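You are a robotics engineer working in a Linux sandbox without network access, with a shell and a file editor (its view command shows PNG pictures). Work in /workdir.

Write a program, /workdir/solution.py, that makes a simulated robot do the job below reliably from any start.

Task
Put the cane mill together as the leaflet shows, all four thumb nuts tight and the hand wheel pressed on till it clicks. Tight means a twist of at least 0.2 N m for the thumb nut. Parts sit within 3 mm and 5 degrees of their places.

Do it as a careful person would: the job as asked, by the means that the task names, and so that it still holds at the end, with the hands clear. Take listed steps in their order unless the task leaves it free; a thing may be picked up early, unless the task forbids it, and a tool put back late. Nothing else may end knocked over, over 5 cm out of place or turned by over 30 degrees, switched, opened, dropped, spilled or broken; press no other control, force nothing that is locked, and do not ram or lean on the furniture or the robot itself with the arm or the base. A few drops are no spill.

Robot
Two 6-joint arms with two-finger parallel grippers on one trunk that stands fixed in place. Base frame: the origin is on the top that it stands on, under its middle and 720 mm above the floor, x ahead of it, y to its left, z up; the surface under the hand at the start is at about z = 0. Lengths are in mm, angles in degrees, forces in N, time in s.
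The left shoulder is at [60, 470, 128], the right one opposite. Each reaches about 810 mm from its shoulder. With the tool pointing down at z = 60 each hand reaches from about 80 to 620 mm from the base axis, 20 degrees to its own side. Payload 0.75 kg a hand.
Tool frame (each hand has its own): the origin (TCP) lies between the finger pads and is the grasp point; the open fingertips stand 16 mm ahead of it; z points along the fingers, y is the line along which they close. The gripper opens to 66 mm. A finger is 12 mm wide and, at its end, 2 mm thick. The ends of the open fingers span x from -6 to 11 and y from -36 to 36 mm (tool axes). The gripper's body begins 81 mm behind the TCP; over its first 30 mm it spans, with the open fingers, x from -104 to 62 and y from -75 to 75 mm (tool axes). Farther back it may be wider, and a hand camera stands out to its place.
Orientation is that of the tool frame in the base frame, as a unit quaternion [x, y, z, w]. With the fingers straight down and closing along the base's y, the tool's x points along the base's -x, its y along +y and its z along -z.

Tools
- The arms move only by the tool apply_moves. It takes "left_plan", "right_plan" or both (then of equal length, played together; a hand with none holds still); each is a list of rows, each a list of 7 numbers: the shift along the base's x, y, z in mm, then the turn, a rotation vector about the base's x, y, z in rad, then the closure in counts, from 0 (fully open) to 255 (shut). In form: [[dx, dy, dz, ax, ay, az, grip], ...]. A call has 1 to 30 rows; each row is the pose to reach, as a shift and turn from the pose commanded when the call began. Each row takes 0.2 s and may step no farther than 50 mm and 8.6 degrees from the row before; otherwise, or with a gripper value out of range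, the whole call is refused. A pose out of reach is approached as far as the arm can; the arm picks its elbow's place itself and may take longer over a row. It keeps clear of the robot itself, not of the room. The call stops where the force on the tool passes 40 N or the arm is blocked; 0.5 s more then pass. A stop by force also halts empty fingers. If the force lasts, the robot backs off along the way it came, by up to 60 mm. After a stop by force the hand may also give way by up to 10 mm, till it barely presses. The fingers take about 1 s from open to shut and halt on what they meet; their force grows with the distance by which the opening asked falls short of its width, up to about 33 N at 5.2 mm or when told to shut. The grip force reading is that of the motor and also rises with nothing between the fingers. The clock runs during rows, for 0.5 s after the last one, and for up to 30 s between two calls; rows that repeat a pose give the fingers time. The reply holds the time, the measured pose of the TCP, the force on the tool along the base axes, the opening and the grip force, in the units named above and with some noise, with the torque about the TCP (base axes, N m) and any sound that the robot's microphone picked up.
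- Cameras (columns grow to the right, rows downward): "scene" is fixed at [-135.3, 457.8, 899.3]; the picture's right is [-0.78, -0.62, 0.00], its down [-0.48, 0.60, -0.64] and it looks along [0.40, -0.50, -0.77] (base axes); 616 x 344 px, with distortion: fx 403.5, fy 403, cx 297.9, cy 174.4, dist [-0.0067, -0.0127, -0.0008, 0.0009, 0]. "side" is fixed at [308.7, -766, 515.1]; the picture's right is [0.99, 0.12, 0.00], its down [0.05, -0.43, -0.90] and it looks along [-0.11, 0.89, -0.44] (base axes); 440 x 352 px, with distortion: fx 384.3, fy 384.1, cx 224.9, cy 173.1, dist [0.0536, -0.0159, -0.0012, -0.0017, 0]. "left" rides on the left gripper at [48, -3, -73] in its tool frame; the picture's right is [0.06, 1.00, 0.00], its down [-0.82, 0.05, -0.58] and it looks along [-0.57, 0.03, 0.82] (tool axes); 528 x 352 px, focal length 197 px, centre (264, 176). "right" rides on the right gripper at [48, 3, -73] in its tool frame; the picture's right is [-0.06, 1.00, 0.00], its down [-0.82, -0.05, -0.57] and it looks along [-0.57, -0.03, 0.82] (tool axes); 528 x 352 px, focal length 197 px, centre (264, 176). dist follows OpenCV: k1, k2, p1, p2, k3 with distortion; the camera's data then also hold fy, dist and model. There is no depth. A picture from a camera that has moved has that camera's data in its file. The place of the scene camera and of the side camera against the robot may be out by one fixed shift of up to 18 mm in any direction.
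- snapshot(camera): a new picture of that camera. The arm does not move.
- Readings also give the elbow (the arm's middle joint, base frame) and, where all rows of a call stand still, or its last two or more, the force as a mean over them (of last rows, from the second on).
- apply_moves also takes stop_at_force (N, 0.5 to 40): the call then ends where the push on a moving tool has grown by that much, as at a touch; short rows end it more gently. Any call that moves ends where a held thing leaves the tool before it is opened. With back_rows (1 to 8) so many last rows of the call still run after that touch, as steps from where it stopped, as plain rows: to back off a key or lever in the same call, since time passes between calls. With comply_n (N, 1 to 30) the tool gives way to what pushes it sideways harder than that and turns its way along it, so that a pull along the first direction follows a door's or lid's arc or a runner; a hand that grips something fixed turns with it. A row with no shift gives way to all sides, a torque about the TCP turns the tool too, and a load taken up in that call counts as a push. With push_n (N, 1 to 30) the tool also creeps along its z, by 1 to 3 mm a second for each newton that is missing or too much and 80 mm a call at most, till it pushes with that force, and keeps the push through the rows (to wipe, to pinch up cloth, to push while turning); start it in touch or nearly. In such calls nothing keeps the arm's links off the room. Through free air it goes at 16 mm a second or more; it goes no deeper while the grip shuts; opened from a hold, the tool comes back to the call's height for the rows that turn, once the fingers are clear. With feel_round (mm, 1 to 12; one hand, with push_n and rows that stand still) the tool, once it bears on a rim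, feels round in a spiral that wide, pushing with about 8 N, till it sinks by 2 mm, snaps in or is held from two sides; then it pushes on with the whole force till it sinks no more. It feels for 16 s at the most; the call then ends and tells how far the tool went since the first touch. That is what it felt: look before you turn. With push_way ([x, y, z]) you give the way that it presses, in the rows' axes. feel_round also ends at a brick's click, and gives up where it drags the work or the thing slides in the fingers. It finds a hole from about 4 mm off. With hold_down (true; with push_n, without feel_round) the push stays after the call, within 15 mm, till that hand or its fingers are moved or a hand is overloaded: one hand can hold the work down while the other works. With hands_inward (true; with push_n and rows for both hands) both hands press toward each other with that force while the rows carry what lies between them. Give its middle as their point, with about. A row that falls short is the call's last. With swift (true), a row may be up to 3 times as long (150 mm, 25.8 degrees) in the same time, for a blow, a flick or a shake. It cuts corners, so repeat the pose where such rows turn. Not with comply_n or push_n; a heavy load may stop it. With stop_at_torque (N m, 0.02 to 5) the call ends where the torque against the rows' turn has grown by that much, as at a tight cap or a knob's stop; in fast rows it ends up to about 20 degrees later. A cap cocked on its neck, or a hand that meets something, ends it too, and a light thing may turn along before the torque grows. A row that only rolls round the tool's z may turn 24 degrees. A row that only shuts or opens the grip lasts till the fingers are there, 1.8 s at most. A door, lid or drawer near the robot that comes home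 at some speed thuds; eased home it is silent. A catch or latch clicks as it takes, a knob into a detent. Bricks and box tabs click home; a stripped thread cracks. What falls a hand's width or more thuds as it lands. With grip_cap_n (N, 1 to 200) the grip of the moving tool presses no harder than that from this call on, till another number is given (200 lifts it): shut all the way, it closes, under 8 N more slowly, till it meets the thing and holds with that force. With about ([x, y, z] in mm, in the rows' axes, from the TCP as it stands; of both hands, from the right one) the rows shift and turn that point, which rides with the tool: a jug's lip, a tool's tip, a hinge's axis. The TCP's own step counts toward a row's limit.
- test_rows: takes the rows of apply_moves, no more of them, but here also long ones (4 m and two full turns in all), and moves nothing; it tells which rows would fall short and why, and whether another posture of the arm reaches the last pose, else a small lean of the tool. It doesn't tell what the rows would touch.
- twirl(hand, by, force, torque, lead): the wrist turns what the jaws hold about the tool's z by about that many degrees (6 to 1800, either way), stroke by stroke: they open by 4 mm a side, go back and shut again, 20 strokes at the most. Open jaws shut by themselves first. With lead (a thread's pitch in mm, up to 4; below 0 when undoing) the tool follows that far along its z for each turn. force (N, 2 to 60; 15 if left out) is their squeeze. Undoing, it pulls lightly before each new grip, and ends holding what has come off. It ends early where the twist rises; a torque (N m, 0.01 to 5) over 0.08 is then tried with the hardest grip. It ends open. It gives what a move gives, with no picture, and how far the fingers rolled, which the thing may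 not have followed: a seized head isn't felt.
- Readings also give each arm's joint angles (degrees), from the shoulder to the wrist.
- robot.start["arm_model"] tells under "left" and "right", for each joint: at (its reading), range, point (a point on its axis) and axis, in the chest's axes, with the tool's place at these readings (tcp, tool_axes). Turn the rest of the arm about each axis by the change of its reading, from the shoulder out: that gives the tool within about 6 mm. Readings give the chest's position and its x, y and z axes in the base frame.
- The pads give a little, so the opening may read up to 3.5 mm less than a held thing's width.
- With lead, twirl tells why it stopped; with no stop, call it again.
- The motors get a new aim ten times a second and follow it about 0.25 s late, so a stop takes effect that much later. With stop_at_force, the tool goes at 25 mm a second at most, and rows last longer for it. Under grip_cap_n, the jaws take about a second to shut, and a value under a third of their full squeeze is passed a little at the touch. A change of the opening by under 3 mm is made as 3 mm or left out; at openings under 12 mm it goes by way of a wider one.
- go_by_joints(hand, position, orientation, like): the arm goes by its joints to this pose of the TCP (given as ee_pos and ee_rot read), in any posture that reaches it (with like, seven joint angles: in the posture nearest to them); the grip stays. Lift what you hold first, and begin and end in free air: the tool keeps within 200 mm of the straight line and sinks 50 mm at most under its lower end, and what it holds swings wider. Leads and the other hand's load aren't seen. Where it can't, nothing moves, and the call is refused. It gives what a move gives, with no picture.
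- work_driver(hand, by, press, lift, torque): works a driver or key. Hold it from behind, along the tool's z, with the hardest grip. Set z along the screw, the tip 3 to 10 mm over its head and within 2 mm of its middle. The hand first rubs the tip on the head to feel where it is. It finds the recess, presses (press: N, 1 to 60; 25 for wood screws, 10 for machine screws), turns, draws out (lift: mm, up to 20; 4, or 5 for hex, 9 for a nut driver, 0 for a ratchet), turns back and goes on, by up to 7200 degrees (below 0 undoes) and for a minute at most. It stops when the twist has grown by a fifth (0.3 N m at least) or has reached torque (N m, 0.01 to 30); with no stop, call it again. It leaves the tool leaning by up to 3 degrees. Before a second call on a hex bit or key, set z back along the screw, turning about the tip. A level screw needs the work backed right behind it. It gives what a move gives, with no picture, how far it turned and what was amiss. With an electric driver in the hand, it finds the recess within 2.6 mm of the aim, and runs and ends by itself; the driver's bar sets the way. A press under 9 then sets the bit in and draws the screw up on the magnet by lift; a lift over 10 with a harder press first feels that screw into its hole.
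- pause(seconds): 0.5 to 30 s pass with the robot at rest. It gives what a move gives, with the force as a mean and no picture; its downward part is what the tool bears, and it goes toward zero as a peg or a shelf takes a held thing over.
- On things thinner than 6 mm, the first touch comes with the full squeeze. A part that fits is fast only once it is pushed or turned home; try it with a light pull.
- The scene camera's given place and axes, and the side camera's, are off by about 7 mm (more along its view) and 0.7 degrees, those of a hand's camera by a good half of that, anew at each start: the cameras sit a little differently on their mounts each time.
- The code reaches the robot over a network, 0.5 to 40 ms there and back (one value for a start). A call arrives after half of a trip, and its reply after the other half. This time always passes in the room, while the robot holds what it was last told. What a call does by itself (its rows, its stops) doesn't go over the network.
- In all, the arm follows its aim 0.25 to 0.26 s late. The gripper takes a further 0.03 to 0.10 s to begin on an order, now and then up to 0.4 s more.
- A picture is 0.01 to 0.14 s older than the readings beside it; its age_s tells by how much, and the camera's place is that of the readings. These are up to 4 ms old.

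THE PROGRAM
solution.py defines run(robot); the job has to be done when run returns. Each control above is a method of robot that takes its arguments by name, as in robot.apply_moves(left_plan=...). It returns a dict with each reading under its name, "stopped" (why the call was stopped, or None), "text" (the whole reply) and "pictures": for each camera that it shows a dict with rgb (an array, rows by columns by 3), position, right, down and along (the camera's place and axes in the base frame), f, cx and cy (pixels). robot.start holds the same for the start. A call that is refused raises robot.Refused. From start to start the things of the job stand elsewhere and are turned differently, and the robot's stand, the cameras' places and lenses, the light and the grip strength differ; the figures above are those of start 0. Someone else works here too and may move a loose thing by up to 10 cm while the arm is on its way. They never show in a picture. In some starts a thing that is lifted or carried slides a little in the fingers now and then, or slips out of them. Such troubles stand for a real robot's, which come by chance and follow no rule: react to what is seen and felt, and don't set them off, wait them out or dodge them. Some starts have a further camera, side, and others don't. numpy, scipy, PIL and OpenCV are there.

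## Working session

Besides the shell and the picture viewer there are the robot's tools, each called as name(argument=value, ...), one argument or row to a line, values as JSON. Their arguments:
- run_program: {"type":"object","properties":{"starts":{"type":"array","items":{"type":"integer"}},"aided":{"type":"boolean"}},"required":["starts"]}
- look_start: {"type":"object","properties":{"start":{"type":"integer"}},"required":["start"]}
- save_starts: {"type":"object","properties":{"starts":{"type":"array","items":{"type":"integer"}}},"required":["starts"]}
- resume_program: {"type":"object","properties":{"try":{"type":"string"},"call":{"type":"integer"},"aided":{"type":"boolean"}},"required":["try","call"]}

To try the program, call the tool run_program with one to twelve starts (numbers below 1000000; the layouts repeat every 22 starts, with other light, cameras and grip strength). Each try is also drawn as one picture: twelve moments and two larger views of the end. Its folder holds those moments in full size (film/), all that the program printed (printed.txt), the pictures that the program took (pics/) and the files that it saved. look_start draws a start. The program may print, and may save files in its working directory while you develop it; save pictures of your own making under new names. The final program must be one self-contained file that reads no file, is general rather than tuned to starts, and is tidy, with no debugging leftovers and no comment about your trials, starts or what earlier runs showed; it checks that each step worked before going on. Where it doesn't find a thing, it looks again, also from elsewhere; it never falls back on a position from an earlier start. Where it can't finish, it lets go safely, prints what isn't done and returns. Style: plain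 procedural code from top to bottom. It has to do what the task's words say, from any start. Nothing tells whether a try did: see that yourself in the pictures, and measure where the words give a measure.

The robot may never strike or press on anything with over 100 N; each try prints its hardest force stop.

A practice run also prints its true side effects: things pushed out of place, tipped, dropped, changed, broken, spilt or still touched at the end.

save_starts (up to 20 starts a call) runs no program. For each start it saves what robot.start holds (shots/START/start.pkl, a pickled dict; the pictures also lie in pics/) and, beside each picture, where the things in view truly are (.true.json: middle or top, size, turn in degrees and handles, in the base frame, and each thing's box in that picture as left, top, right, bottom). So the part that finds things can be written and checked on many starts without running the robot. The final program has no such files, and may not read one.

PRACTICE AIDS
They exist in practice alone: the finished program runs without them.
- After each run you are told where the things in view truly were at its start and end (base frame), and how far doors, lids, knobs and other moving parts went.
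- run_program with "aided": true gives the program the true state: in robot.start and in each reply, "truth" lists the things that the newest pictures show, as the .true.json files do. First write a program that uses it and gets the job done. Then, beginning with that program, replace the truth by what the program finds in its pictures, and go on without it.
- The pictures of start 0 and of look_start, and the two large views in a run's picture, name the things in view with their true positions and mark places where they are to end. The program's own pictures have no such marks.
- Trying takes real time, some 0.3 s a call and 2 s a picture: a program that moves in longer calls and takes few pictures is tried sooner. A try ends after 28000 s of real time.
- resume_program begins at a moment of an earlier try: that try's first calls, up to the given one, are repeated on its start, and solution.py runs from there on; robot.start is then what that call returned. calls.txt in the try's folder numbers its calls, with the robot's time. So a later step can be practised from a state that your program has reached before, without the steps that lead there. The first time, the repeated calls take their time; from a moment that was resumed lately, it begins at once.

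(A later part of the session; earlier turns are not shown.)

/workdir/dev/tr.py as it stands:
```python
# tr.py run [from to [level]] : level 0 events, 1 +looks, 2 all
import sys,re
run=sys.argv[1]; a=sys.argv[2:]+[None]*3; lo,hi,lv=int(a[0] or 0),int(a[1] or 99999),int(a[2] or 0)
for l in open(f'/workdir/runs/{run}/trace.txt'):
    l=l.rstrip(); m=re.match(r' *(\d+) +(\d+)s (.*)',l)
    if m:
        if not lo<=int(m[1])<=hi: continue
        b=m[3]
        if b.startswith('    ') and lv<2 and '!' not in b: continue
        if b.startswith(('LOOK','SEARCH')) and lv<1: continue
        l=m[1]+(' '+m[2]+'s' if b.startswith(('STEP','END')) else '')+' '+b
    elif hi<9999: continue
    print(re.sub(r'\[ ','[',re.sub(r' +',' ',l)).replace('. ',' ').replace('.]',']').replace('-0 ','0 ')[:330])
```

```bash
cd /workdir; python3 dev/tr.py 056_start114 346 436 2 | cut -c1-220 | head -150
```

```text
346 LOOK r fr+76 bo+72 wh+76 sa+78* nu+77 nu+77 sa[-106 -155.6 45.7] t[-0.2 0.9] y0.1
346 PICK_UP 18.4s None saddle right cost 3.5 grip 0.8 skew 0,0 z[0 0 -57.3] goal [258 -69.3 138.7] slip [-0.4 0 -1.4 0 0.3 -0.1]
347 r 30 [28.7 30.6 205.1] F [-4 -6 -8] w 15.6 sa[-44.1 -108.9 256 ] t[0.3 -2.3] y29.4
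348 r 14 [43.7 86.8 -75.8] F [-4 -8 -6] w 15.6 sa[2.1 -30.9 178.8] t[-0.3 -2.6] y-0.0
348 TRAVEL [7] 6.8s
349 LOOK r fr+75 bo+82 wh+75 co+77 sa+78* sa+71 pa+75 lo-32 bl+69 sa[1.4 -31 178.8] t[-0.4 -2.6] y0.1
350 r 1 [-5.1 -9.8 -15.9] F [1 1 1] w 15.6 sa[0.7 -39.8 169.5] t[0 -0.1] y-0.0
351 LOOK r fr+72 bo+83 wh+76 co+76 sa+76* sa+71 pa+75 lo+38 bl+67 sa[0.3 -39.5 169.4] t[-0.7 -0.2] y0.0
352 r 1 [3.7 -2.5 -3.2] F [1 1 2] w 15.6 push_n=5 sa[0.8 -41.5 162.9] t[-0.4 0.2] y0.2
353 r 1 [-0.6 1.4 -2.9] F [0 2 1] w 15.6 push_n=5 sa[-0.1 -40.1 158 ] t[0.4 0 ] y-0.1
354 r 1 [-4.3 0.9 6 ] F [3 8 0] w 15.6 push_n=5 sa[0.2 -40.2 153.2] t[0.4 0.1] y-0.1
355 LOOK r fr+75 bo+82 wh+76 co+76 sa+81* sa+75 pa+81 lo+41 bl+68 sa[0.5 -40.3 153.1] t[0.1 -0.1] y-0.1
356 r 2 [-0.9 0.5 -25.2] F [3 3 1] w 15.6 stop_at=16 sa[-0.6 -40.1 135.4] t[-0.5 -0.2] y-0.0
357 r 1 [2.8 -1.2 -6.9] F [0 1 1] w 15.6 stop_at=16 sa[-0.8 -39.9 131.2] t[-0.3 0 ] y-0.0
358 r 1 [0.8 -0.1 -3.4] F [0 1 0] w 15.6 stop_at=16 sa[-1.2 -39.9 127.6] t[0 0.1] y-0.0
359 LOOK r fr+74 bo+83 wh+71 co+76 sa+76* sa+73 pa+81 bl+70 sa[-0.8 -40.2 127.4] t[0 -0.1] y0.1
360 r 1 [-1.2 1.3 6.3] F [1 5 0] w 27.7 sa[-1.3 -39.8 126.1] t[0.2 -0.3] y0.2
361 r 1 [-1.2 1.1 17.3] F [0 -1 -4] w 27.7 [240.3 -71.6 172.1]
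362 r 1 [-0.5 -0.1 11 ] F [0 0 -4] w 27.7 [240.1 -70.7 183 ]
363 r 3 [-0.2 -0.5 26.5] F [1 -2 -4] w 27.7 [240.1 -70.5 211.8]
364 r 1 [-0.6 -1.5 -9.7] F [3 5 2] w 27.7 [240.7 -70.1 211.5]
365 LOOK r fr+73 bo+80 wh+78 co+77 sa+79 sa+69 pa+78 lo+41 bl+70
365 LET_GO 7.2s saddle True [-0.3 -39.6 122.3] t[-1.5 0.8] y0.0 frame [256.9 -30.1 11.5]
365 TROUBLE the saddle doesn't sit right
366 go_by r 1 [0 0 0] F [-1 -3 0] w 27.7 [240.4 -70.7 206.4]
367 r 1 [0 0 -0] F [1 4 2] w 39.4 [240.5 -69.6 205.9]
368 r 4 [19.7 0.9 54.5] F [-6 -10 -5] w 39.4 [256.7 -69.6 255.9]
368 TRAVEL [1] 0.9s
369 r 1 [-2.1 0.1 -1.4] F [-5 -9 -6] w 65.9 [256.8 -69.6 255.6]
370 LOOK r fr+75 bo+83 sa+80 sa+67 pa+77 lo+57 bl+58
371 r 1 [0 0 0] F [-3 -5 -2] w 35.9 [257 -69.1 255.8]
372 r 3 [-19.8 -2 -34.1] F [5 10 3] w 35.9 [240.2 -70 216.6]
372 TRAVEL [1] 0.6s
373 LOOK r fr+73 bo+81 wh+78 co+77 sa+78 sa+73 pa+80 lo+57 bl+71
374 r 1 [-0.1 -0.3 -12.4] F [4 9 2] w 35.9 [239.9 -70.8 204.2]
375 r 2 [0.5 1.1 -35.3] F [1 0 2] w 35.9 [240.2 -71.2 179.6]
376 LOOK r fr+75 bo+81 wh+73 co+76 sa+77 sa+74 pa+78 lo+56 bl+70
377 r 2 [-0.6 0.3 -14.8] F [1 0 3] w 35.9 [240.1 -71.4 165.7]
378 r 1 [-0.5 -0.1 -10 ] F [2 2 4] w 35.9 [238.6 -71.1 155.9]
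379 r 1 [5.3 1.1 10.5] F [-4 -7 -3] w 35.9 [238.2 -71.1 156.6]
380 r 1 [2 0.8 7.6] F [-2 -1 -4] w 35.9 [240.7 -70 158.7]
381 r 1 [-2.3 -1 -6.7] F [2 5 1] w 15.6 [241.2 -70 158.8]
382 r 1 [1.8 -3.8 -2.3] F [3 8 5] w 15.6 stop_at=16 sa[0 -39.9 122.9] t[-0.4 -0.5] y-0.1
383 LOOK r fr+74 bo+84 wh+71 co+78 sa+76* sa+74 pa+78 lo+63 bl+71 sa[0.2 -40.1 122.8] t[1.1 -0.4] y-0.3
384 r 1 [-4.5 1.9 -3.2] F [4 6 8] w 15.6 push_n=5 sa[0.2 -40 122.6] t[0 -0.6] y0.1
385 r 1 [1.6 4.2 -6.3] F [-3 -8 3] w 15.6 push_n=5 sa[-0.4 -40.3 117.6] t[0.3 0.6] y0.2
386 LOOK r fr+75 bo+83 wh+76 co+77 sa+78* sa+72 pa+78 bl+73 sa[-1.1 -40.1 119.3] t[0.9 0.6] y0.2
387 r 1 [-1 -4 2.8] F [3 6 7] w 15.6 stop_at=16 sa[-1 -40.2 119.7] t[0 -0.1] y-0.3
388 r 1 [4.6 -1 -11.8] F [-1 0 14] w 15.6 stop_at=16 sa[-0.8 -40 119.6] t[-0.2 -0.4] y-0.2
389 r 1 [2.1 3.3 1.8] F [-5 -8 12] w 15.6 stop_at=16 sa[-0.7 -39.9 119.5] t[-0.1 -0.1] y-0.2
390 r 1 [-0.8 -3.7 -7.4] F [-3 -3 18] w 15.6 stop_at=16 sa[-0.7 -39.7 119.4] t[0 -0.2] y-0.1
391 r 1 [0.7 -0.3 -2.4] F [-2 0 22] w 15.6 stop_at=16 sa[-0.7 -39.6 119.4] t[0 -0.2] y0.0
392 r 1 [0.7 -0.4 -2.4] F [-3 1 26] w 15.6 stop_at=16 sa[-0.5 -39.4 119.4] t[-0.1 -0.3] y0.1
393 r 1 [0.5 -0.7 -2.4] F [-4 -2 26] w 15.6 stop_at=16 sa[-0.4 -39.3 119.3] t[-0.1 -0.3] y0.2
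394 r 1 [0.3 -1 -2.2] F [-4 -3 28] w 15.6 stop_at=16 sa[-0.3 -39.2 119.4] t[-0.2 -0.4] y0.2
395 r 1 [1.3 2.1 1 ] F [-8 -11 23] w 15.6 stop_at=16 sa[-0.3 -39.2 119.3] t[-0.1 -0.3] y0.2
396 r 1 [-0.5 -3.2 -5.3] F [-7 -8 26] w 15.6 stop_at=16 sa[-0.2 -39.3 119.3] t[-0.1 -0.3] y0.0
397 r 1 [0.3 -0.5 -2.3] F [-6 -7 30] w 15.6 stop_at=16 sa[-0.1 -39.2 119.2] t[-0.1 -0.3] y0.0
398 r 1 [0.2 -0.7 -2.2] F [-5 -4 30] w 16.0 stop_at=16 sa[0.4 -39.1 116.5] t[0.1 -0.2] y0.2
399 LOOK r fr+73 bo+83 wh+73 co+77 sa+77* sa+72 pa+76 bl+72 sa[0 -39.3 118.4] t[0.5 -0.2] y0.1
400 r 1 [-0.2 2.6 6 ] F [1 2 -1] w 25.0 sa[-2.1 -44 113.5] t[1.3 1.4] y0.2 ! row 1 (right hand): the force on the tool passed its limit at 40 N
400 TROUBLE stopped in row 1 (right hand): the force on the tool passed its limit at 40 N (the readings are from after the stop)
401 go_by r 1 [0 0 0] F [0 2 5] w 17.6 sa[-1.3 -41.2 113 ] t[1.1 0.7] y0.2
402 r 1 [0.4 1.4 15.5] F [-1 -3 -2] w 27.7 sa[-2.9 -46.6 115.5] t[1.6 2.1] y0.3
403 r 2 [-0.9 4.3 15.5] F [0 -2 -3] w 27.7 sa[-1.7 -42.8 129 ] t[1.4 1.6] y0.2
404 r 3 [0.1 0.9 30.5] F [0 -1 -4] w 27.7 sa[-1.4 -40.9 154.6] t[1.3 0.8] y0.1
405 r 2 [0 -0.6 23.4] F [-2 -2 -4] w 27.7 sa[-0.5 -38.8 181.4] t[1.1 0.5] y0.6
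406 r 2 [0 -1.4 -3.8] F [5 9 3] w 27.7 sa[1.4 -36.9 182 ] t[-0.2 -0.7] y0.1
406 TRAVEL [1] 0.8s
407 LOOK r fr+71 bo+83 wh+75 co+77 sa-22* sa+79 pa+82 lo+49 bl+69 sa[1 -37.2 181.8] t[-0.4 -0.7] y0.2
407 TROUBLE the saddle isn't seen where it should be
408 go_by r 1 [0 0 0] F [0 -2 0] w 27.7 sa[0.8 -37.9 177.5] t[-0.2 -0.1] y0.2
409 r 2 [-0.2 -6.2 3.1] F [4 7 2] w 27.7 sa[-1 -40.2 173.8] t[0.3 0.6] y0.2
409 TRAVEL [1] 0.5s
410 LOOK r fr+72 bo+82 wh+76 co+77 sa-19* sa+77 pa+82 lo+56 bl+67 sa[-1.2 -40.4 173.7] t[0.3 0.6] y0.2
410 TROUBLE the saddle isn't seen where it should be
411 go_by r 1 [0 0 0] F [0 1 3] w 27.7 sa[-1.3 -41.1 170.3] t[0.4 1 ] y0.2
412 r 1 [0.8 1.5 7.6] F [-4 -10 -5] w 27.7 sa[-1.8 -42.3 172.6] t[1 1.8] y0.1
413 r 1 [-1.6 0.8 9.4] F [1 0 -3] w 27.7 sa[-0.6 -40.6 173.7] t[0.6 1.5] y0.3
414 r 2 [2.7 -5 -1.8] F [4 11 3] w 27.7 sa[-0.6 -40.1 176.1] t[0.2 0.5] y0.1
414 TRAVEL [1] 0.5s
415 LOOK r fr+72 bo+83 wh+76 co+76 sa+50* sa+78 pa+79 lo+55 bl+70 sa[-36.6 -40.2 117.2] t[52.1 0.8] y-0.7
415 TROUBLE the saddle has slid too far in the fingers
416 go_by r 1 [0 0 0] F [1 0 2] w 27.7 sa[-36.9 -40.2 114.2] t[52 0.7] y-0.2
417 r 30 [-65 -159.9 42.5] F [4 7 2] w 27.7 sa[-85.9 -232.5 161.2] t[-11.8 45.5] y86.8
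418 r 30 [-7.9 31.4 -60.7] F [-3 -5 -3] w 27.7 sa[-82.9 -175.3 92.8] t[-53.7 -9.4] y-7.0
419 r 2 [9.3 18 0 ] F [-3 -6 -2] w 27.7 sa[-71.2 -155.9 91.5] t[-53.8 -1.7] y-7.2
419 TRAVEL [57, 57, 51] 18.6s
420 LOOK r fr+69 bo+82 wh+76 sa-14* nu+81 nu+76 nu+75 nu+76 sa[-70.8 -156.8 91.2] t[-53.8 -0.8] y-5.0
421 r 3 [-5.3 -1.5 -29.7] F [1 3 3] w 27.7 sa[-71.2 -151.6 65.5] t[-53.5 0 ] y-0.5
422 r 1 [3.4 -1.8 -17.1] F [0 1 4] w 27.7 sa[-70.7 -152.4 51 ] t[-53.6 -0.2] y-1.4
423 r 1 [-2.1 -0.9 5.4] F [3 7 0] w 27.7 sa[-70.3 -154.2 49.6] t[-53.5 -0.4] y-2.1
424 r 1 [-0.1 4.3 7.6] F [0 0 -4] w 27.7 sa[-70.7 -154.8 52.7] t[-53.5 -0.4] y-2.1
425 r 1 [-1.6 -1.7 -2.1] F [3 4 0] w 27.7 sa[-69.9 -152.2 54.6] t[-53.3 -0.1] y-0.0
426 r 1 [1.8 -1.5 -14.2] F [0 0 3] w 27.7 sa[-72 -151.1 47.1] t[-53.5 0.1] y0.7
427 r 1 [3 2.5 2.6] F [-3 -4 -2] w 27.7 sa[-71.1 -154.2 44.8] t[-53.6 0.2] y-1.4
428 r 1 [-1 -1.7 0.1] F [-3 -3 -2] w 39.8 sa[-71.1 -154.2 44.9] t[-53.6 0.2] y-1.5
429 r 1 [0.6 1 12 ] F [-1 0 -4] w 39.8 [175.2 -186.5 143.6]
430 r 2 [-0.2 1 12.7] F [1 -1 -5] w 39.8 [176.4 -186.2 156.4]
431 r 3 [-1.1 0.1 27.4] F [0 0 -5] w 39.8 [176.3 -185.7 183.6]
432 r 1 [-0.7 0.2 5.1] F [1 0 -5] w 39.8 [176.7 -185.2 189.6]
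433 LOOK r fr+65 bo+80 wh+76 sa-20 nu+82 nu+76 nu+77 nu+76 bl-43
433 LET_GO 4.0s saddle False [-70.9 -154.3 40.4] t[-57.3 0.2] y2.8 frame [257 -30 11.4]
433 TROUBLE the saddle isn't where it was put down
434 go_by r 1 [0 0 0] F [-1 0 3] w 39.8 [176.8 -185.6 188.3]
435 r 1 [0 0 0] F [0 0 2] w 51.9 [176.7 -185.7 187.4]
435 FOUND_ON_WAY_IN 0.0s False [-70.9 -154.3 40.4] t[-57.3 0.2] y2.8
436 r 30 [9.3 -1 -45.2] F [2 0 2] w 51.9 [187.1 -186.8 143.4]
```

```bash
cd /workdir; cat src/j_task.py
```

```text
# ---------------------------------------------------------------- taking and leaving things

def confirm(arm, thing):
    """Looks, and makes sure that the thing is about where it should be. One that is held or fitted may be hidden."""
    look(arm, thing)
    if not thing.seen and (thing.seen is False or thing.parent is None):
        thing.lost = thing.parent is not arm
        raise RuntimeError(f"the {thing.kind} isn't seen where it should be")


def grasp(thing, plan, approach=ABOVE, way=Z):
    """Comes from that far along that way, looking as it goes, and shuts the fingers on the thing.

    A grip that fails costs more from then on.
    """
    arm, grip = plan.arm, plan.grip

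    def over(height):
        return pose(height * way) @ where(thing) @ grip.at @ grip.skew

    grip.cost += 2
    use(arm)
    set_opening(arm, grip.opening)
    travel(arm, over(approach))
    if thing.parent is None:
        loosen(thing, resting_doubt(thing.kind, 3, 3))
    confirm(arm, thing)
    for height in np.arange(22, approach - 10, 25)[::-1]:
        home_in(arm, over(height), 3, tries=4)
    confirm(arm, thing)
    need(clearances(arm, over(0), 22 * way, arm.opening - 4, obstacles(but=thing)).min() > 0,
         f"there is no room for the fingers round the {thing.kind}")
    home_in(arm, over(8), 2.5, tries=4, point=PINCH)
    home_in(arm, over(0), 1.8, point=PINCH)
    set_opening(arm, 0)
    need(max(grip.width - 4, 0.6) < arm.opening < grip.width + 3, f"the fingers missed the {thing.kind}")
    thing.grip, grip.cost = grip, grip.cost - 2
    attach(thing, arm, spread(1.5, 2.5))


def pick_up(thing, plan, home):
    """Lifts the thing; home is where it goes if it has to be put down."""
    thing.home = home
    grasp(thing, plan)
    glide(plan.arm, shift(0, 0, ABOVE) @ where(plan.arm))
    confirm(plan.arm, thing)


def let_go(thing, parent, at, doubt, away):
    """Opens the fingers and backs off; the thing should then have about that pose on that parent.

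    A hand that springs aside as it opens is first brought back, lest a finger drag the thing along.
    """
    arm, start = thing.parent, where(thing.parent)
    set_opening(arm, arm.opening + 12)
    attach(thing, parent, doubt)
    thing.local = at
    for _ in range(3):
        if abs((inverse(start) @ where(arm))[1, 3]) > 4:
            glide(arm, pose(2 * unit(away)) @ start)
    retreat(arm, away, start)
    look(arm, thing)


def set_down(thing, goal):
    """Puts the thing down. The hand makes up for a small turn in the fingers; after a larger one it lands aslant."""
    arm, planned = thing.parent, goal @ thing.grip.at

    def over(height):
        change = gap(planned, goal @ inverse(thing.local))
        tool = nudge(planned, change * np.radians(6) / max(np.linalg.norm(change[3:]), np.radians(6)))
        wanted, lowest = [place(at, thing.shape.skin)[:, 2].min() for at in (goal, tool @ thing.local)]
        return shift(0, 0, height + wanted - lowest) @ tool

    travel(arm, over(ABOVE))
    look(arm)
    for height, mm in ((20, 3), (8, 2.5), (0, 2)):
        home_in(arm, over(height), mm, tries=4, point=thing.local[:3, 3])
    let_go(thing, None, settled(thing.kind, where(thing)), resting_doubt(thing.kind, 4, 4), ABOVE * Z)
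    thing.lost = thing.seen is False
    need(not thing.lost, f"the {thing.kind} isn't where it was put down")


# ---------------------------------------------------------------- putting parts in their seats
# A seat is a pose in the frame's axes. A part goes in against the direction out, over the last
# entry mm; one that is let go drop mm short slides home by itself.

def make_step(name, kind, seat, entry, drop=0.0, gate=None, out=Z):
    turns = range(0, 360, 18) if kind in ROUND else (0, 180)
    return SimpleNamespace(name=name, kind=kind, seats=[seat @ spin(Z, angle) for angle in turns], seat=seat,
                           entry=entry, drop=drop, gate=gate, out=out, thing=None)


THREAD_TOP, COVER_TOP, PITCH = 155.0, 144.2, 1.25
PAN = make_step("juice pan", "pan", shift(0, 0, BASE_TOP), 143, gate=68)
SHORT_ROLLER = make_step("short roller", "short roller", shift(0, 0, CHEEK_TOP) @ spin(X, -90), 108, gate=31)
BLOCKS = [make_step(hand + " block", "block", shift(0, 40 * SIDE[hand], CHEEK_TOP), 87, 4) for hand in HANDS[::-1]]
LONG_ROLLER = make_step("long roller", "long roller", shift(0, 0, 117) @ spin(X, -90), 66, gate=31)
SADDLES = [make_step(hand + " saddle", "saddle", shift(0, 40 * SIDE[hand], 117), 45, 10) for hand in HANDS]
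COVER = make_step("cover", "cover", shift(0, 0, 141), 21)
NUTS = [make_step(f"thumb nut {1 + index}", "nut", shift(*STUDS[stud], THREAD_TOP), STUD_TOP - THREAD_TOP)
        for index, stud in enumerate((0, 3, 1, 2))]
WHEEL = make_step("hand wheel", "wheel", shift(0, -59.8, 117) @ spin(X, 90), 20, out=-Y)


def on_frame(thing):
    return inverse(where(world.frame)) @ where(thing)


def misfit(step):
    """How far out of its seat the part still is, how far beside it, and by how many degrees it is turned."""
    off = gap(step.seat, on_frame(step.thing))
    if step.kind in ROUND:
        off[3:] = np.arccos(np.clip(step.seat[:3, 2] @ on_frame(step.thing)[:3, 2], -1, 1)) * X
    height = off[:3] @ step.out
    return height, np.linalg.norm(off[:3] - height * step.out), np.degrees(np.linalg.norm(off[3:]))


def way_out(step):
    return where(world.frame)[:3, :3] @ step.out


def tool_for(step, height, aside=np.zeros(3)):
    """The tool's pose that holds the part so far out of its seat."""
    return where(world.frame) @ pose(height * step.out + aside) @ step.seat @ inverse(step.thing.local)


def has_room(step):
    """Whether the hand can take the part to its seat, as the part now lies in the fingers."""
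    arm, tool, away = step.thing.parent, tool_for(step, step.drop), (step.entry - step.drop) * way_out(step)
    return (reaches(arm, tool) and reaches(arm, pose(away) @ tool)
            and clearances(arm, tool, away, arm.opening, obstacles(but=step.thing)).min() > -1.5)


def take(step):
    """Picks up a part that a hand can take, the last tried or the nearest: for its seat, or else for a better spot."""
    frame = where(world.frame)
    goals = [frame @ pose(step.drop * step.out) @ seat for seat in step.seats]
    away = (step.entry + 15 - step.drop) * way_out(step)
    loose = [thing for thing in world.things if thing.kind == step.kind and not thing.parent]
    for thing in sorted(loose, key=lambda thing: (thing is not step.thing, apart(where(thing), goals[0])[0])):
        step.thing, step.grip = thing, None
        plan = plan_carry(thing, where(thing), goals, GRIPS[step.kind], away)
        if plan:
            step.arm, step.grip = plan.arm, plan.grip
            step.seat = pose(-step.drop * step.out) @ inverse(frame) @ plan.goal
            return pick_up(thing, plan, where(thing))
        stopover = plan_shifting(thing, goals, away)
        if stopover:
            return pick_up(thing, stopover, stopover.goal)
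    raise RuntimeError(f"no hand can take the {step.kind}")


def fetch(step):
    """Gets the part into a grip that lets it go to its seat, putting it down and taking it anew if need be."""
    for _ in range(5):
        if step.thing and step.thing.parent:
            if step.thing.grip is step.grip and has_room(step):
                return
            set_down(step.thing, step.thing.home)
        take(step)
    raise RuntimeError(f"no hand can bring the {step.kind} to its seat")


def feel_in(step, depth):
    """Presses the part on lightly until it is that near its seat, trying round about where it sticks."""
    before, stuck = np.inf, 0
    for _ in range(22):
        height = misfit(step)[0]
        if height < depth:
            return True
        stuck, before = (stuck + 1 if height > before - 0.7 else 0), height
        aside = min(stuck // 3, 2) * spin(step.out, 137 * stuck)[:3, 0]
        press(step.thing.parent, tool_for(step, max(height - (1 if stuck else 3), depth - 1), aside), -way_out(step), 5)
    return False


def enter(step):
    """Brings the part before its seat. One with holes is then felt onto its studs or its shaft."""
    thing, arm = step.thing, step.thing.parent
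    travel(arm, tool_for(step, step.entry + 16))
    loosen(world.frame, resting_doubt("frame", 1, 0.5))
    confirm(arm, thing)
    fitted = [other for other in world.things if other.parent is world.frame]
    world.frame.lost = world.frame.seen is False and not any(other.seen for other in fitted)
    need(not world.frame.lost, "the frame isn't where it was")
    need(has_room(step), f"the {step.kind} has slid too far in the fingers")
    home_in(arm, tool_for(step, step.entry + 8), 2.5, tries=5, point=thing.local[:3, 3])
    look(arm)
    if not step.gate:
        depth = step.entry - (10 if step is WHEEL else 4.5)
        feel_in(step, depth)
        look(arm)
        need(misfit(step)[0] < depth + 1.5 and misfit(step)[1] < 5.5, f"the {step.kind} doesn't go on")


def descend(step, height):
    """Takes the part down to that height over its seat, in short stretches, feeling its way past each snag."""
    for _ in range(12):
        left = misfit(step)[0] - height
        if left < 2:
            return
        stretch = min(left, 30, 0.6 * left + 1 if left < 20 else left - 6)
        glide(step.thing.parent, tool_for(step, height + left - stretch), stop_at_force=16)
        still = misfit(step)[0] - height
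        if still > max(left - 0.6 * stretch, 3):
            look(step.thing.parent)
            need(has_room(step), f"the {step.kind} has turned in the fingers")
            if not feel_in(step, height + max(still - 3, 2.5)):
                return


def lower(step, drop):
    """Takes the part down to so far over its seat. One that goes between the cheeks is lined up just above them."""
    arm = step.thing.parent
    if step.gate and misfit(step)[0] > step.gate:
        descend(step, step.gate)
        look(arm)
        home_in(arm, tool_for(step, step.gate), 1.8, tries=6, point=step.thing.local[:3, 3])
        feel_in(step, step.gate - 14)
    for _ in range(2):
        if misfit(step)[0] > drop + 2:
            descend(step, drop)
            look(arm)
    for _ in range(6 if step.gate else 0):
        if misfit(step)[1] > 1.2:
            glide(arm, tool_for(step, 0.5))
    need(misfit(step)[0] < step.drop + 3.5 and misfit(step)[1] < 5, f"the {step.kind} doesn't go down")


def sits(step):
    height, beside, degrees = misfit(step)
    return abs(height) < 3.5 and beside < (2.4 if step.gate else 3.5) and degrees < 7


def fit(step):
    """Puts a part into its seat from above, or mends how it sits there."""
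    mending = step.thing and step.thing.parent is world.frame
    if mending:
        look_over(where(step.thing)[:3, 3], 2, step.thing)
        if step.thing.seen and sits(step):
            return
        grasp(step.thing, step, max(step.entry + 15, ABOVE))
    else:
        fetch(step)
        enter(step)
    if step.kind != "nut":
        lower(step, 0 if mending and misfit(step)[0] < step.drop + 4 else step.drop)
    doubt = spread([0.6, 2.0 if step.gate else 0.6, 1 + step.drop / 5], 1.5)
    let_go(step.thing, world.frame, step.seat, doubt, max(step.entry + 12 - misfit(step)[0], 35) * Z)
    if not step.thing.seen:
        look_over(where(step.thing)[:3, 3], 2, step.thing)
    step.thing.lost = not step.thing.seen
    need(step.thing.seen, f"the {step.kind} isn't seen in its seat")
    need(sits(step), f"the {step.kind} doesn't sit right")


def found_on_way_in(step):
    """Whether a part that went missing near its seat is in it, or caught on its way in."""
    thing, (last, beside, _) = step.thing, misfit(step)
    deepest = min(last, 0) if step.kind == "nut" and thing.parent else 0
    for height, doubt in ((deepest, 2), (step.entry / 2, step.entry / 3)) if beside < 30 else ():
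        attach(thing, world.frame, spread(1 + doubt * abs(step.out), 2))
        thing.local, thing.lost = pose(height * step.out) @ step.seat, False
        look_over(where(thing)[:3, 3], 3, thing)
        thing.lost = not thing.seen
        if thing.seen:
            return True
    return False
```

```bash
cd /workdir; for r in runs/05[1-6]_start* runs/04[7-9]_start*; do [ -f $r/trace.txt ] && echo -n "$(basename $r): " && python3 dev/tr.py $(basename $r) 0 3000 0 | grep "LET_GO.*saddle" | sed -E 's/.*saddle (True|False|None) \[([^]]*)\] t\[([^]]*)\].*/[\2|\3]/' | tr '\n' ' ' && echo; done 2>/dev/null | head -60
```

```text
051_start100: [-34.3 -160 -0.2|0 -0] [-0.2 40.2 118 |-0.8 0.8] [-0.9 -39.9 117.1|0.1 0 ] 
051_start101: [5.4 -160.3 0.3|-0.1 0.1] [0.9 40.3 119.1|-2.4 0.4] [0.1 -39.6 121.8|-0.8 0.8] [0.2 -39.8 117.4|-1.3 0.4] 
051_start102: [-32.8 -158 0.5|-0.1 0.1] [-0.5 40.6 117.4|-0.4 0.9] [-0.6 -39.6 122.2|0.2 0.7] [0.6 -39.7 117.4|0.7 0.6] 
051_start92: [-0.7 39.8 120.5|-1.6 -0.2] [-0.3 -40.3 117.6|0.1 -0.5] 
051_start93: [-35.6 -160.3 0.2|0 0.1] [-0.2 40.3 116.5|-0.6 0.7] [-0.3 -40.2 118.4|-0.5 -0.7] 
051_start94: [-34.7 -161.4 0.2|0 0.1] [-0.4 39.9 117.8|-0.6 0.2] [-0.1 -39.7 117.9|-0.2 0.1] 
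051_start95: [-0.3 39.8 117.6|0.1 -0.4] [0.2 -40.3 119 |0 -0.9] 
051_start97: [-0.5 40.4 118.2|1 0.8] [-0.2 -40.3 117.7|0.2 -0.7] 
051_start98: [-34.6 -178.8 0.1|-0.2 0 ] [0 40 117|0 0] [-0.5 -40.2 119.5|-0.6 -0.4] 
051_start99: [4.1 -140.3 0.4|-0.1 0.1] [-0.2 39.8 117.1|-1.6 0.1] [0.2 -40.3 118.9|-0.7 -0.8] 
053_start111: 
056_start104: [-15.3 -159.5 0 |0 0.1] [-0.3 39.9 116.9|-0.2 0.2] [-0.2 -40.3 118.4|-0.7 -0.5] 
056_start111: [-0.5 40 119.2|0.5 0.5] [-0.7 -40.1 117.2|0.1 -0.4] 
056_start112: [-38.2 -159.4 0.1|0 0.1] [-0.5 40.1 114.8|-1.6 0.2] [-0.3 -40.4 118.3|0.4 -1 ] 
056_start113: [-33.9 -159.6 0.2|0.1 0.1] [-0.5 40 119 |-1.3 0.4] [-0.1 -39.9 117.8|0.4 0.3] 
056_start114: [-0.3 40.4 119.3|-0.4 1 ] [-0.3 -39.6 122.3|-1.5 0.8] [-70.9 -154.3 40.4|-57.3 0.2] 
056_start115: [5 -161.4 -0.2|0 0] [-0.2 39.8 116.4|-1 -0.4] [0.3 -40.5 119.7|-0.8 -0.8] 
056_start116: [-34.2 -159.9 0.3|0 0.1] [-0.2 40.5 118.3|-0.2 -0.3] [0.1 -40.3 117.6|0.2 -0.7] 
056_start117: [-0.6 39.8 117.7|0.3 0.1] [-0.8 -40.3 120.4|-1.4 -0.5] 
056_start119: [-0.7 39.9 119.3|-0.1 0.4] [-0.9 -40.3 120.2|-1.2 -0.3] 
056_start120: [-34.7 -158.7 0.3|-0.1 0.1] [-0.2 40.3 118.7|0.1 0.6] [-0.1 -40.1 118.4|-0.4 -0.2] 
047_start55: [4.7 -140.8 0.5|0.1 0.2] [-0.3 40.3 117.1|-1.7 0.7] [-0.5 -40.4 118.5|-0.7 -0.7] 
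047_start56: [-34.5 -161.3 0.2|0 0.1] [-0.4 40.6 117.6|-0.5 0.3] [-0.2 -40.3 118.8|1.3 -0.7] 
047_start57: [0.3 39.6 119.7|-0.4 -0.8] [-0.5 -40.4 117.5|0.3 -0.6] 
047_start58: [-35.2 -158.3 0.1|-0.2 0 ] [-0.7 40.4 117.7|-1 0.9] [-0.2 -40.3 118 |0.1 -0.7] 
047_start60: [-35.4 -160.2 0.1|0 0] [-0.2 40.3 117.9|1.8 0.7] [0.3 -40 117.6|-0.5 0.1] 
047_start61: [5.2 -141.2 0.2|0 0] [-0.6 40.5 119.3|1.3 -0.2] [0.2 -40.3 119.3|-0.1 -0.7] 
047_start62: [-0.1 39.7 118.3|0.2 -0.6] [-0.8 -40.4 119.5|-1.1 -0.7] 
047_start63: [-1 39.9 119.8|1.1 0.1] [0.1 -40.4 117.8|-0.2 -0.6] 
047_start66: [-115.6 137.5 -0.4|-0.1 0 ] [-0.3 40.4 118.8|-0.6 0.6] [-0.2 -40.4 117.3|-0.2 -0.9] 
047_start67: [-0.3 39.6 119.4|0.4 -0.4] [-0.1 -40.2 116.4|-0.7 -0.6] 
048_start68: [-35.5 -161.2 0.6|0 0.1] [-0.2 40.4 117.7|0.5 -0.1] [-0.3 -40.4 117.2|0.1 -0.8] 
048_start69: [-35.9 -161.2 0.4|0 0.2] [-0.7 39.5 119.4|0.4 0.9] [-0.3 -40.3 117.5|0.2 -0.6] 
048_start70: [-0.8 39.8 118.7|-0.8 -0.2] [0.1 -39.9 117.6|-0.3 -0.2] 
048_start71: [5.1 -160.9 0.2|-0.1 0.1] [5.9 -160.5 0 |0.1 0 ] [-0.4 39.9 115.8|-0.5 -0.5] [0.2 -40.3 119.5|0.2 -0.7] 
048_start72: [-36.4 -181.2 0.2|0 0] [-0.2 39.8 116.8|0.3 -0.3] [-0.5 -40 117.2|-0.2 -0.5] 
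048_start73: [-0.5 40.4 117.8|1 0.8] [-0.8 -40.1 120.1|-1.4 -0.3] 
048_start75: [-1.1 39.9 118.2|-1.3 -0.3] [0.2 -39.7 117 |-0.3 0.8] 
048_start76: [-32.6 -159.2 0.2|0 0] [-0.4 40.4 117.5|0.2 0.8] [-0.5 -40.4 117.6|0.6 -0.8] 
048_start77: [3.8 -138.9 -0.1|-0.1 -0.1] [-1 40.3 118.1|-2 1] [-0.1 -39.9 117.7|-1.6 0.2] 
048_start78: [-15.6 -160.2 0.2|0 0.1] [-0.4 40.5 117.3|0.4 0.4] [-0.3 -40.4 117.2|-0.5 -0.8] 
049_start79: [27.1 -179.1 0.3|-0.2 0 ] [-0.1 39.7 118.4|-2.3 -0.5] [0.1 -40.4 118.7|-0.5 -0.8] 
049_start80: [-33.5 -158.5 0.6|-0.1 0.2] [0.1 39.8 118.5|-0.3 -0.1] [-0.9 -40 120 |-1 0.5] 
049_start82: [-34.6 -160.9 0 |0 0] [-0.2 40.3 117.9|-0.3 1 ] [0.1 -40.2 119.4|0.1 -0.3] 
049_start83: 
049_start84: [-0.2 39.8 118.4|0.5 -0.5] [-0.3 -40.3 119 |-2.2 -0.9] 
049_start85: [-0.2 40.3 118.7|-0.8 0.7] [-0.3 -40.3 121.4|1.4 1.8] [-0.1 -39.7 122.1|1.1 0.9] [-0.2 -39.7 122 |1.8 0.7] [-0.2 -40 121.6|1.6 1.9] [-0.1 -40.3 117.6|0.2 0.3] 
049_start88: [-116.1 138.2 -0.4|-0.1 0.1] [-0.5 39.9 119.4|-0.9 -0.2] [0.3 -40.2 116.6|-0.9 0 ] 
049_start89: [-19.6 -175.8 0.3|0 0] [-0.3 40 117.7|0.3 1 ] [0.4 -40.1 117.7|0.4 -0.4] 
049_start90: [-35 -159.9 0.1|0 0.1] [-0.4 40.2 119 |0.3 0.8] [0.3 -40 118.8|-0.6 -0.2] 
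049_start91: [24.3 -160.9 0.3|0 0.1] [-0.5 39.3 118.9|0.7 0.4] [0.5 -40.1 117 |0.2 -0.3] 
```

```bash
cd /workdir; cat src/g_move.py; cat src/l_run.py
```

```text
# ---------------------------------------------------------------- moving

FOREARM_SHAPE = make_shape([rod(34, -FOREARM, 20)])
TABLE = make_shape([box((-200, 800), 800, -8, 0)])
TRUNK = make_shape([rod(52, 0, 62), rod(36, 62, 100), prism(circle(28, 100), circle(28, 500, -150))])
LEAFLET = make_shape([box((378, 600), (-260, 300), 0, 205),
                      prism(oblong((382, 600), (-225, 265), 200), oblong((478, 600), (-225, 265), 470))])
CRADLE = make_shape([box(23, 20, 0, 12)])


def arm_bodies(arm, joints, opening):
    """The gripper and the forearm as (shape, pose) pairs."""
    tool, points, axes = true_chain(arm, joints)
    forearm = pose(points[3], np.column_stack([np.cross(axes[4], axes[3]), axes[4], axes[3]]))
    return [(gripper_shape(round(opening)), tool), (FOREARM_SHAPE, forearm)]


def held_by(arm):
    return [thing for thing in world.things if thing.parent is arm]


def free_arms():
    return [arm for arm in world.arms.values() if not held_by(arm)]


def obstacles(arm=None, but=None):
    """What stands in the way, as (shape, pose) pairs; for an arm, the other arm too."""
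    bodies = [(shape, np.eye(4)) for shape in (TABLE, TRUNK, LEAFLET)] + world.fixtures
    bodies += [(thing.shape, where(thing)) for thing in world.things if thing is not but and not is_arm(thing.parent)]
    for other in world.arms.values():
        if arm is not None and other is not arm:
            bodies += arm_bodies(other, joints_now(other), other.opening)
    return bodies


def rooms(bodies, others, enough):
    """The free distance from the bodies to each of the others, up to enough."""
    out = np.full(len(others), float(enough))
    middles = np.array([place(at, shape.middle) for shape, at in others])
    radii = np.array([shape.radius for shape, _ in others])
    for shape, at in bodies:
        within = place(inverse(at), middles)
        outside = np.linalg.norm(within - np.clip(within, shape.low, shape.high), axis=1)
        for index in np.flatnonzero(outside < radii + enough):
            out[index] = room_between((shape, at), others[index], out[index])
    return out


def call(name, **arguments):
    """Calls a control of the robot. A stop that wasn't asked for is a trouble."""
    reply = getattr(world.robot, name)(**arguments)
    take_readings(reply)
    world.heard += reply["text"].partition("heard:")[2].partition("\n")[0]
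    moved = [arm for hand, arm in world.arms.items() if hand + "_plan" in arguments or hand == arguments.get("hand")]
    stopped = reply["stopped"] or ("a pose is out of reach" if "out of reach" in reply["text"] else "")
    for arm in moved:
        if stopped or name == "go_by_joints":
            arm.aimed, arm.lead = arm.reading[:3, :3], np.zeros(6)
        for thing in held_by(arm):
            if arm.grip == 255 and ("left the tool" in stopped or arm.opening < 0.3 * thing.grip.width):
                attach(thing, None, spread(10, 10))
                thing.lost = True
                need(False, f"the {thing.kind} slipped out of the fingers")
    need(not stopped or "asked" in stopped, stopped)
    return reply


def friction_play(arm):
    """How far each joint's aim has to lead before the joint follows."""
    reach = np.linalg.norm((arm.reading[:3, 3] - SHOULDER[arm.hand])[:2])
    return np.radians([0.3, reach / 600, 0.2 + reach / 1200, 0.05, 0.17, 0.25])


def follow(arm, path, lead=1.0, **options):
    """Plays joint angles from the present ones on, leading the friction by that share of it."""
    play, before, leads = lead * friction_play(arm), joints_now(arm), [arm.lead]
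    for change in np.diff(path, axis=0):
        leads.append(np.clip(leads[-1] + 10 * change, -play, play))
    aim = pose(chain(arm.hand, path[0] + arm.lead)[0][:3, 3], arm.aimed)
    sag = joints_for(arm.hand, aim) - path[0] - arm.lead
    led = np.clip(path + sag + leads, -JOINT_LIMITS, JOINT_LIMITS)
    aims = [aim] + [chain(arm.hand, joints)[0] for joints in led[1:]]
    for first in range(0, len(aims) - 1, 30):
        rows = [[*gap(aims[first], later), arm.grip] for later in aims[first + 1:first + 31]]
        if call("apply_moves", **{arm.hand + "_plan": rows}, **options)["stopped"]:
            return
        arm.aimed = aims[first + len(rows)][:3, :3]
    moved = joints_now(arm) - before
    arm.lead = np.clip(leads[-1] + (3 * moved if "push_n" in options else path[-1] - path[0] - moved), -play, play)


def aim_afresh(arm):
    """Commands the present pose outright, so that the rows that follow start from a known one."""
    call("go_by_joints", hand=arm.hand, position=arm.reading[:3, 3].tolist(),
         orientation=Rotation.from_matrix(arm.reading[:3, :3]).as_quat().tolist(),
         like=world.reply[arm.hand + "_joint angles"])


def roll(arm, degrees, advance=0.0, pace=20.0, **options):
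    """Turns the last joint alone, pace degrees a row, and advances along its axis. Tells whether it got there."""
    axis, count = arm.aimed[:, 2], 1 + int(abs(degrees) / pace)
    rows = [[*(share * advance * axis), *(share * np.radians(degrees) * axis), arm.grip]
            for share in np.arange(1, count + 1) / count]
    stopped = call("apply_moves", **{arm.hand + "_plan": rows}, **options)["stopped"]
    if not stopped:
        arm.aimed = turn(np.radians(degrees) * axis) @ arm.aimed
        arm.lead[5] = np.sign(degrees) * friction_play(arm)[5]
    return not stopped


def glide(arm, goal, pace=12.0, dwell=0, **options):
    """Moves the tool straight to a pose, pace mm a row, and dwells there for so many rows."""
    start = where(arm)
    mm, degrees = apart(start, goal)
    shares = np.r_[np.linspace(0, 1, 2 + int(max(mm / pace, degrees / 4))), np.ones(dwell)]
    follow(arm, joints_at(arm, [nudge(start, share * gap(start, goal)) for share in shares]), **options)


def home_in(arm, goal, mm, degrees=1.5, tries=8, point=(0, 0, 0)):
    """Repeats what is left of the way, as the soft joints stop short, until a point of the tool is there."""
    for _ in range(tries):
        off = np.linalg.norm(place(where(arm), point) - place(goal, point))
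        if off < mm and apart(where(arm), goal)[1] < degrees:
            return True
        glide(arm, goal)
        need(np.linalg.norm(force_on(arm)) < 26, "the hand meets something")
    return False


def as_read(arm, way):
    """A true direction at the tool, as the arm's readings have it."""
    return unit(chain(arm.hand, joints_at(arm, pose(20 * way) @ where(arm)))[0][:3, 3] - arm.reading[:3, 3])


def press(arm, goal, way, force, dwell=0):
    """Glides to the goal while pushing that way with that force."""
    glide(arm, goal, dwell=dwell, push_n=force, push_way=as_read(arm, way).tolist())


def force_on(arm):
    return np.array(world.reply[arm.hand + "_wrist_force"])


def bear(*pushes):
    """For each (arm, force) pair, shifts the arm's aim a little, so that it pushes more nearly with that force."""
    call("apply_moves", **{arm.hand + "_plan": [[*(0.3 * (force + force_on(arm))), 0, 0, 0, arm.grip]]
                           for arm, force in pushes})


def retreat(arm, away, start=None):
    """Backs the tool off in a straight line from its pose or from start, with care at first, as far as it reaches."""
    start, length = where(arm) if start is None else start, np.linalg.norm(away)
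    for mm in [mm for mm in (7, 18, 45, 80, 120, 160) if mm < length] + [length]:
        goal = pose(mm * unit(away)) @ start
        if joints_at(arm, goal)[2] > np.radians(25):
            glide(arm, goal)


def set_opening(arm, opening):
    arm.grip = 255 if opening == 0 else int(np.clip((66 - opening) / 0.257, 0, 255))
    follow(arm, np.array([joints_now(arm)] * 2), lead=0.2)


def joint_path(arm, corners):
    """Joint angles along straight runs between the corners, eased at both ends, one for each row."""
    fine = np.vstack([np.linspace(a, b, 12)[:-1] for a, b in zip(corners, corners[1:])] + corners[-1:])
    tools = [chain(arm.hand, joints)[0] for joints in fine]
    rows = np.cumsum([0] + [np.max(np.array(apart(a, b)) / [28, 6.5]) + 1e-6 for a, b in zip(tools, tools[1:])])
    shares = np.linspace(0, 1, int(1.25 * rows[-1]) + 3)
    marks = rows[-1] * (shares - 0.2 * np.sin(2 * np.pi * shares) / (2 * np.pi))
    return np.column_stack([np.interp(marks, rows, angles) for angles in fine.T])


def detours(hand, start, end, most):
    """Lists of corners from start to end: straight for the tool, for the joints, raised, then at random."""
    raised, begun = np.radians([0, -1, 0, 0, 1, 0]), start + 0.04 * (end - start)
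    tool, goal = chain(hand, start)[0], chain(hand, end)[0]
    straight = joints_for(hand, np.array([nudge(tool, share * gap(tool, goal)) for share in np.linspace(0, 1, 11)]))
    if abs(np.diff(straight, axis=0)).max() < 0.45:
        yield list(straight)
    yield [start, end]
    for first, last in sorted(itertools.product((0, 8, 16, 28), repeat=2), key=sum)[1:]:
        yield [start, begun + first * raised, end + last * raised, end]
    for _ in range(most):
        scatter = np.radians(world.chance.normal(0, [8, 12, 12, 5, 12, 30], (2, 6)))
        yield [start, begun + 12 * raised + scatter[0], end + 12 * raised + scatter[1], end]


def travel(arm, goal, margin=22.0):
    """Takes the tool, and what it holds, to a pose along a path with room around it.

    Where an end of the path has less room than the margin, the path leads away from what is near.
    """
    others, loads = obstacles(arm), held_by(arm)

    def room(joints):
        bodies = arm_bodies(arm, joints, arm.opening)
        tool = bodies[0][1]
        off_shoulder = min(np.linalg.norm((tool[:3, 3] - SHOULDER[arm.hand])[:2]) - 165, margin)
        bodies += [(load.shape, tool @ load.local) for load in loads]
        return tool, np.r_[rooms(bodies, others, margin), off_shoulder]

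    def roomy(joints, slope):
        tool, free = room(joints)
        needed = [there + slope * np.dot(apart(at, tool), [1, 1.5]) for at, there in ends]
        return (free > np.minimum(np.min(needed, axis=0), margin) - 3).all()

    start, end = joints_now(arm), joints_at(arm, goal)
    ends = room(start), room(end)
    need(ends[1][1][:-1].min() > -2, f"the {arm.hand} hand has no room where it is to go")
    strained = min(strain(arm.hand, np.array([start, end])).max(), 4)
    for slope in (0.4, 0.1, 0):
        for count, corners in enumerate(detours(arm.hand, start, end, 40 if slope else 400)):
            if any(strain(arm.hand, corner) > strained + 0.3 + count / 100 for corner in corners[1:-1]):
                continue
            path = joint_path(arm, corners)
            order = world.chance.permutation(2 * len(path) - 1)
            if all(roomy((path[index // 2] + path[(index + 1) // 2]) / 2, slope) for index in order):
                return follow(arm, path)
    raise RuntimeError(f"the {arm.hand} hand finds no free path")


def rest_pose(arm):
    return shift(210, SIDE[arm.hand] * 380, 230) @ DOWN


def park(arm):
    if apart(where(arm), rest_pose(arm))[0] > 40:
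        travel(arm, rest_pose(arm))


def use(arm):
    """Gets the other arm out of the way."""
    for other in world.arms.values():
        if other is not arm:
            park(other)
# ---------------------------------------------------------------- the job

STACK = [PAN, SHORT_ROLLER, *BLOCKS, LONG_ROLLER, *SADDLES, COVER]
JOB = ([(fit, step) for step in STACK] + [(action, step) for step in NUTS for action in (fit, tighten)]
       + [(tighten, step) for step in NUTS] + [(fit_wheel, WHEEL)])


def attempt(action, *arguments, **options):
    """Tells whether the action went through, and prints the trouble if it didn't."""
    try:
        action(*arguments, **options)
        return True
    except (RuntimeError, ValueError, world.robot.Refused) as trouble:
        print("Trouble:", str(trouble).split(";")[0])
        return False


def draw_back(step):
    """Gets the hands clear of the work; a part that isn't fast yet comes along."""
    for arm in world.arms.values():
        if apart(where(arm), rest_pose(arm))[0] > 40:
            aim_afresh(arm)
            if not held_by(arm):
                set_opening(arm, min(arm.opening + 12, 66))
                if rooms([(gripper_shape(round(arm.opening)), where(arm))], obstacles(arm), 16).min() < 15:
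                    retreat(arm, -45 * where(arm)[:3, 2] if abs(where(arm)[2, 2]) < 0.4 else 45 * Z)
            elif misfit(step)[1] < 15 and misfit(step)[0] < step.entry + 10 and not (step is WHEEL and clicked()):
                retreat(arm, (step.entry + 16 - misfit(step)[0]) * way_out(step))


def recover(step):
    """Draws back, and finds what has gone missing."""
    draw_back(step)
    for thing in [thing for thing in world.things if thing.lost]:
        if not (thing is step.thing and found_on_way_in(step)):
            find_again(thing)


def carry_out(action, step):
    return attempt(action, step) or any(attempt(recover, step) and attempt(action, step) for _ in range(7))


def let_go_safely(step):
    """Puts a part that is still held back where it was taken, or else down where it is."""
    attempt(draw_back, step)
    thing = step.thing
    if thing and is_arm(thing.parent) and not (step is WHEEL and clicked()):
        if not attempt(set_down, thing, thing.home) and is_arm(thing.parent):
            attempt(glide, thing.parent, shift(0, 0, -where(thing)[2, 3]) @ where(thing.parent), stop_at_force=12)
    if thing and is_arm(thing.parent):
        attempt(let_go, thing, None, where(thing), spread(5, 5), -45 * where(thing.parent)[:3, 2])


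def assemble():
    while JOB and carry_out(*JOB[0]):
        JOB.pop(0)
    if JOB:
        let_go_safely(JOB[0][1])


def unfold():
    """Takes the hands up and back from wherever they begin, and parks them."""
    for arm in world.arms.values():
        x, y, z = arm.reading[:3, 3]
        glide(arm, pose([min(x, 240), y, max(z, 250)], arm.reading[:3, :3]), 25)
    for arm in world.arms.values():
        park(arm)
        aim_afresh(arm)


def run(robot):
    world.robot, world.reply = robot, robot.start
    for hand in HANDS:
        add_arm(hand, robot.start)
    if any(attempt(unfold) for _ in range(3)) and any(attempt(survey) for _ in range(3)):
        assemble()
    for arm in world.arms.values():
        attempt(park, arm)
    undone = dict.fromkeys(step.name for _, step in JOB)
    print("Not done: " + ", ".join(undone) if undone else "The mill is put together.")
```

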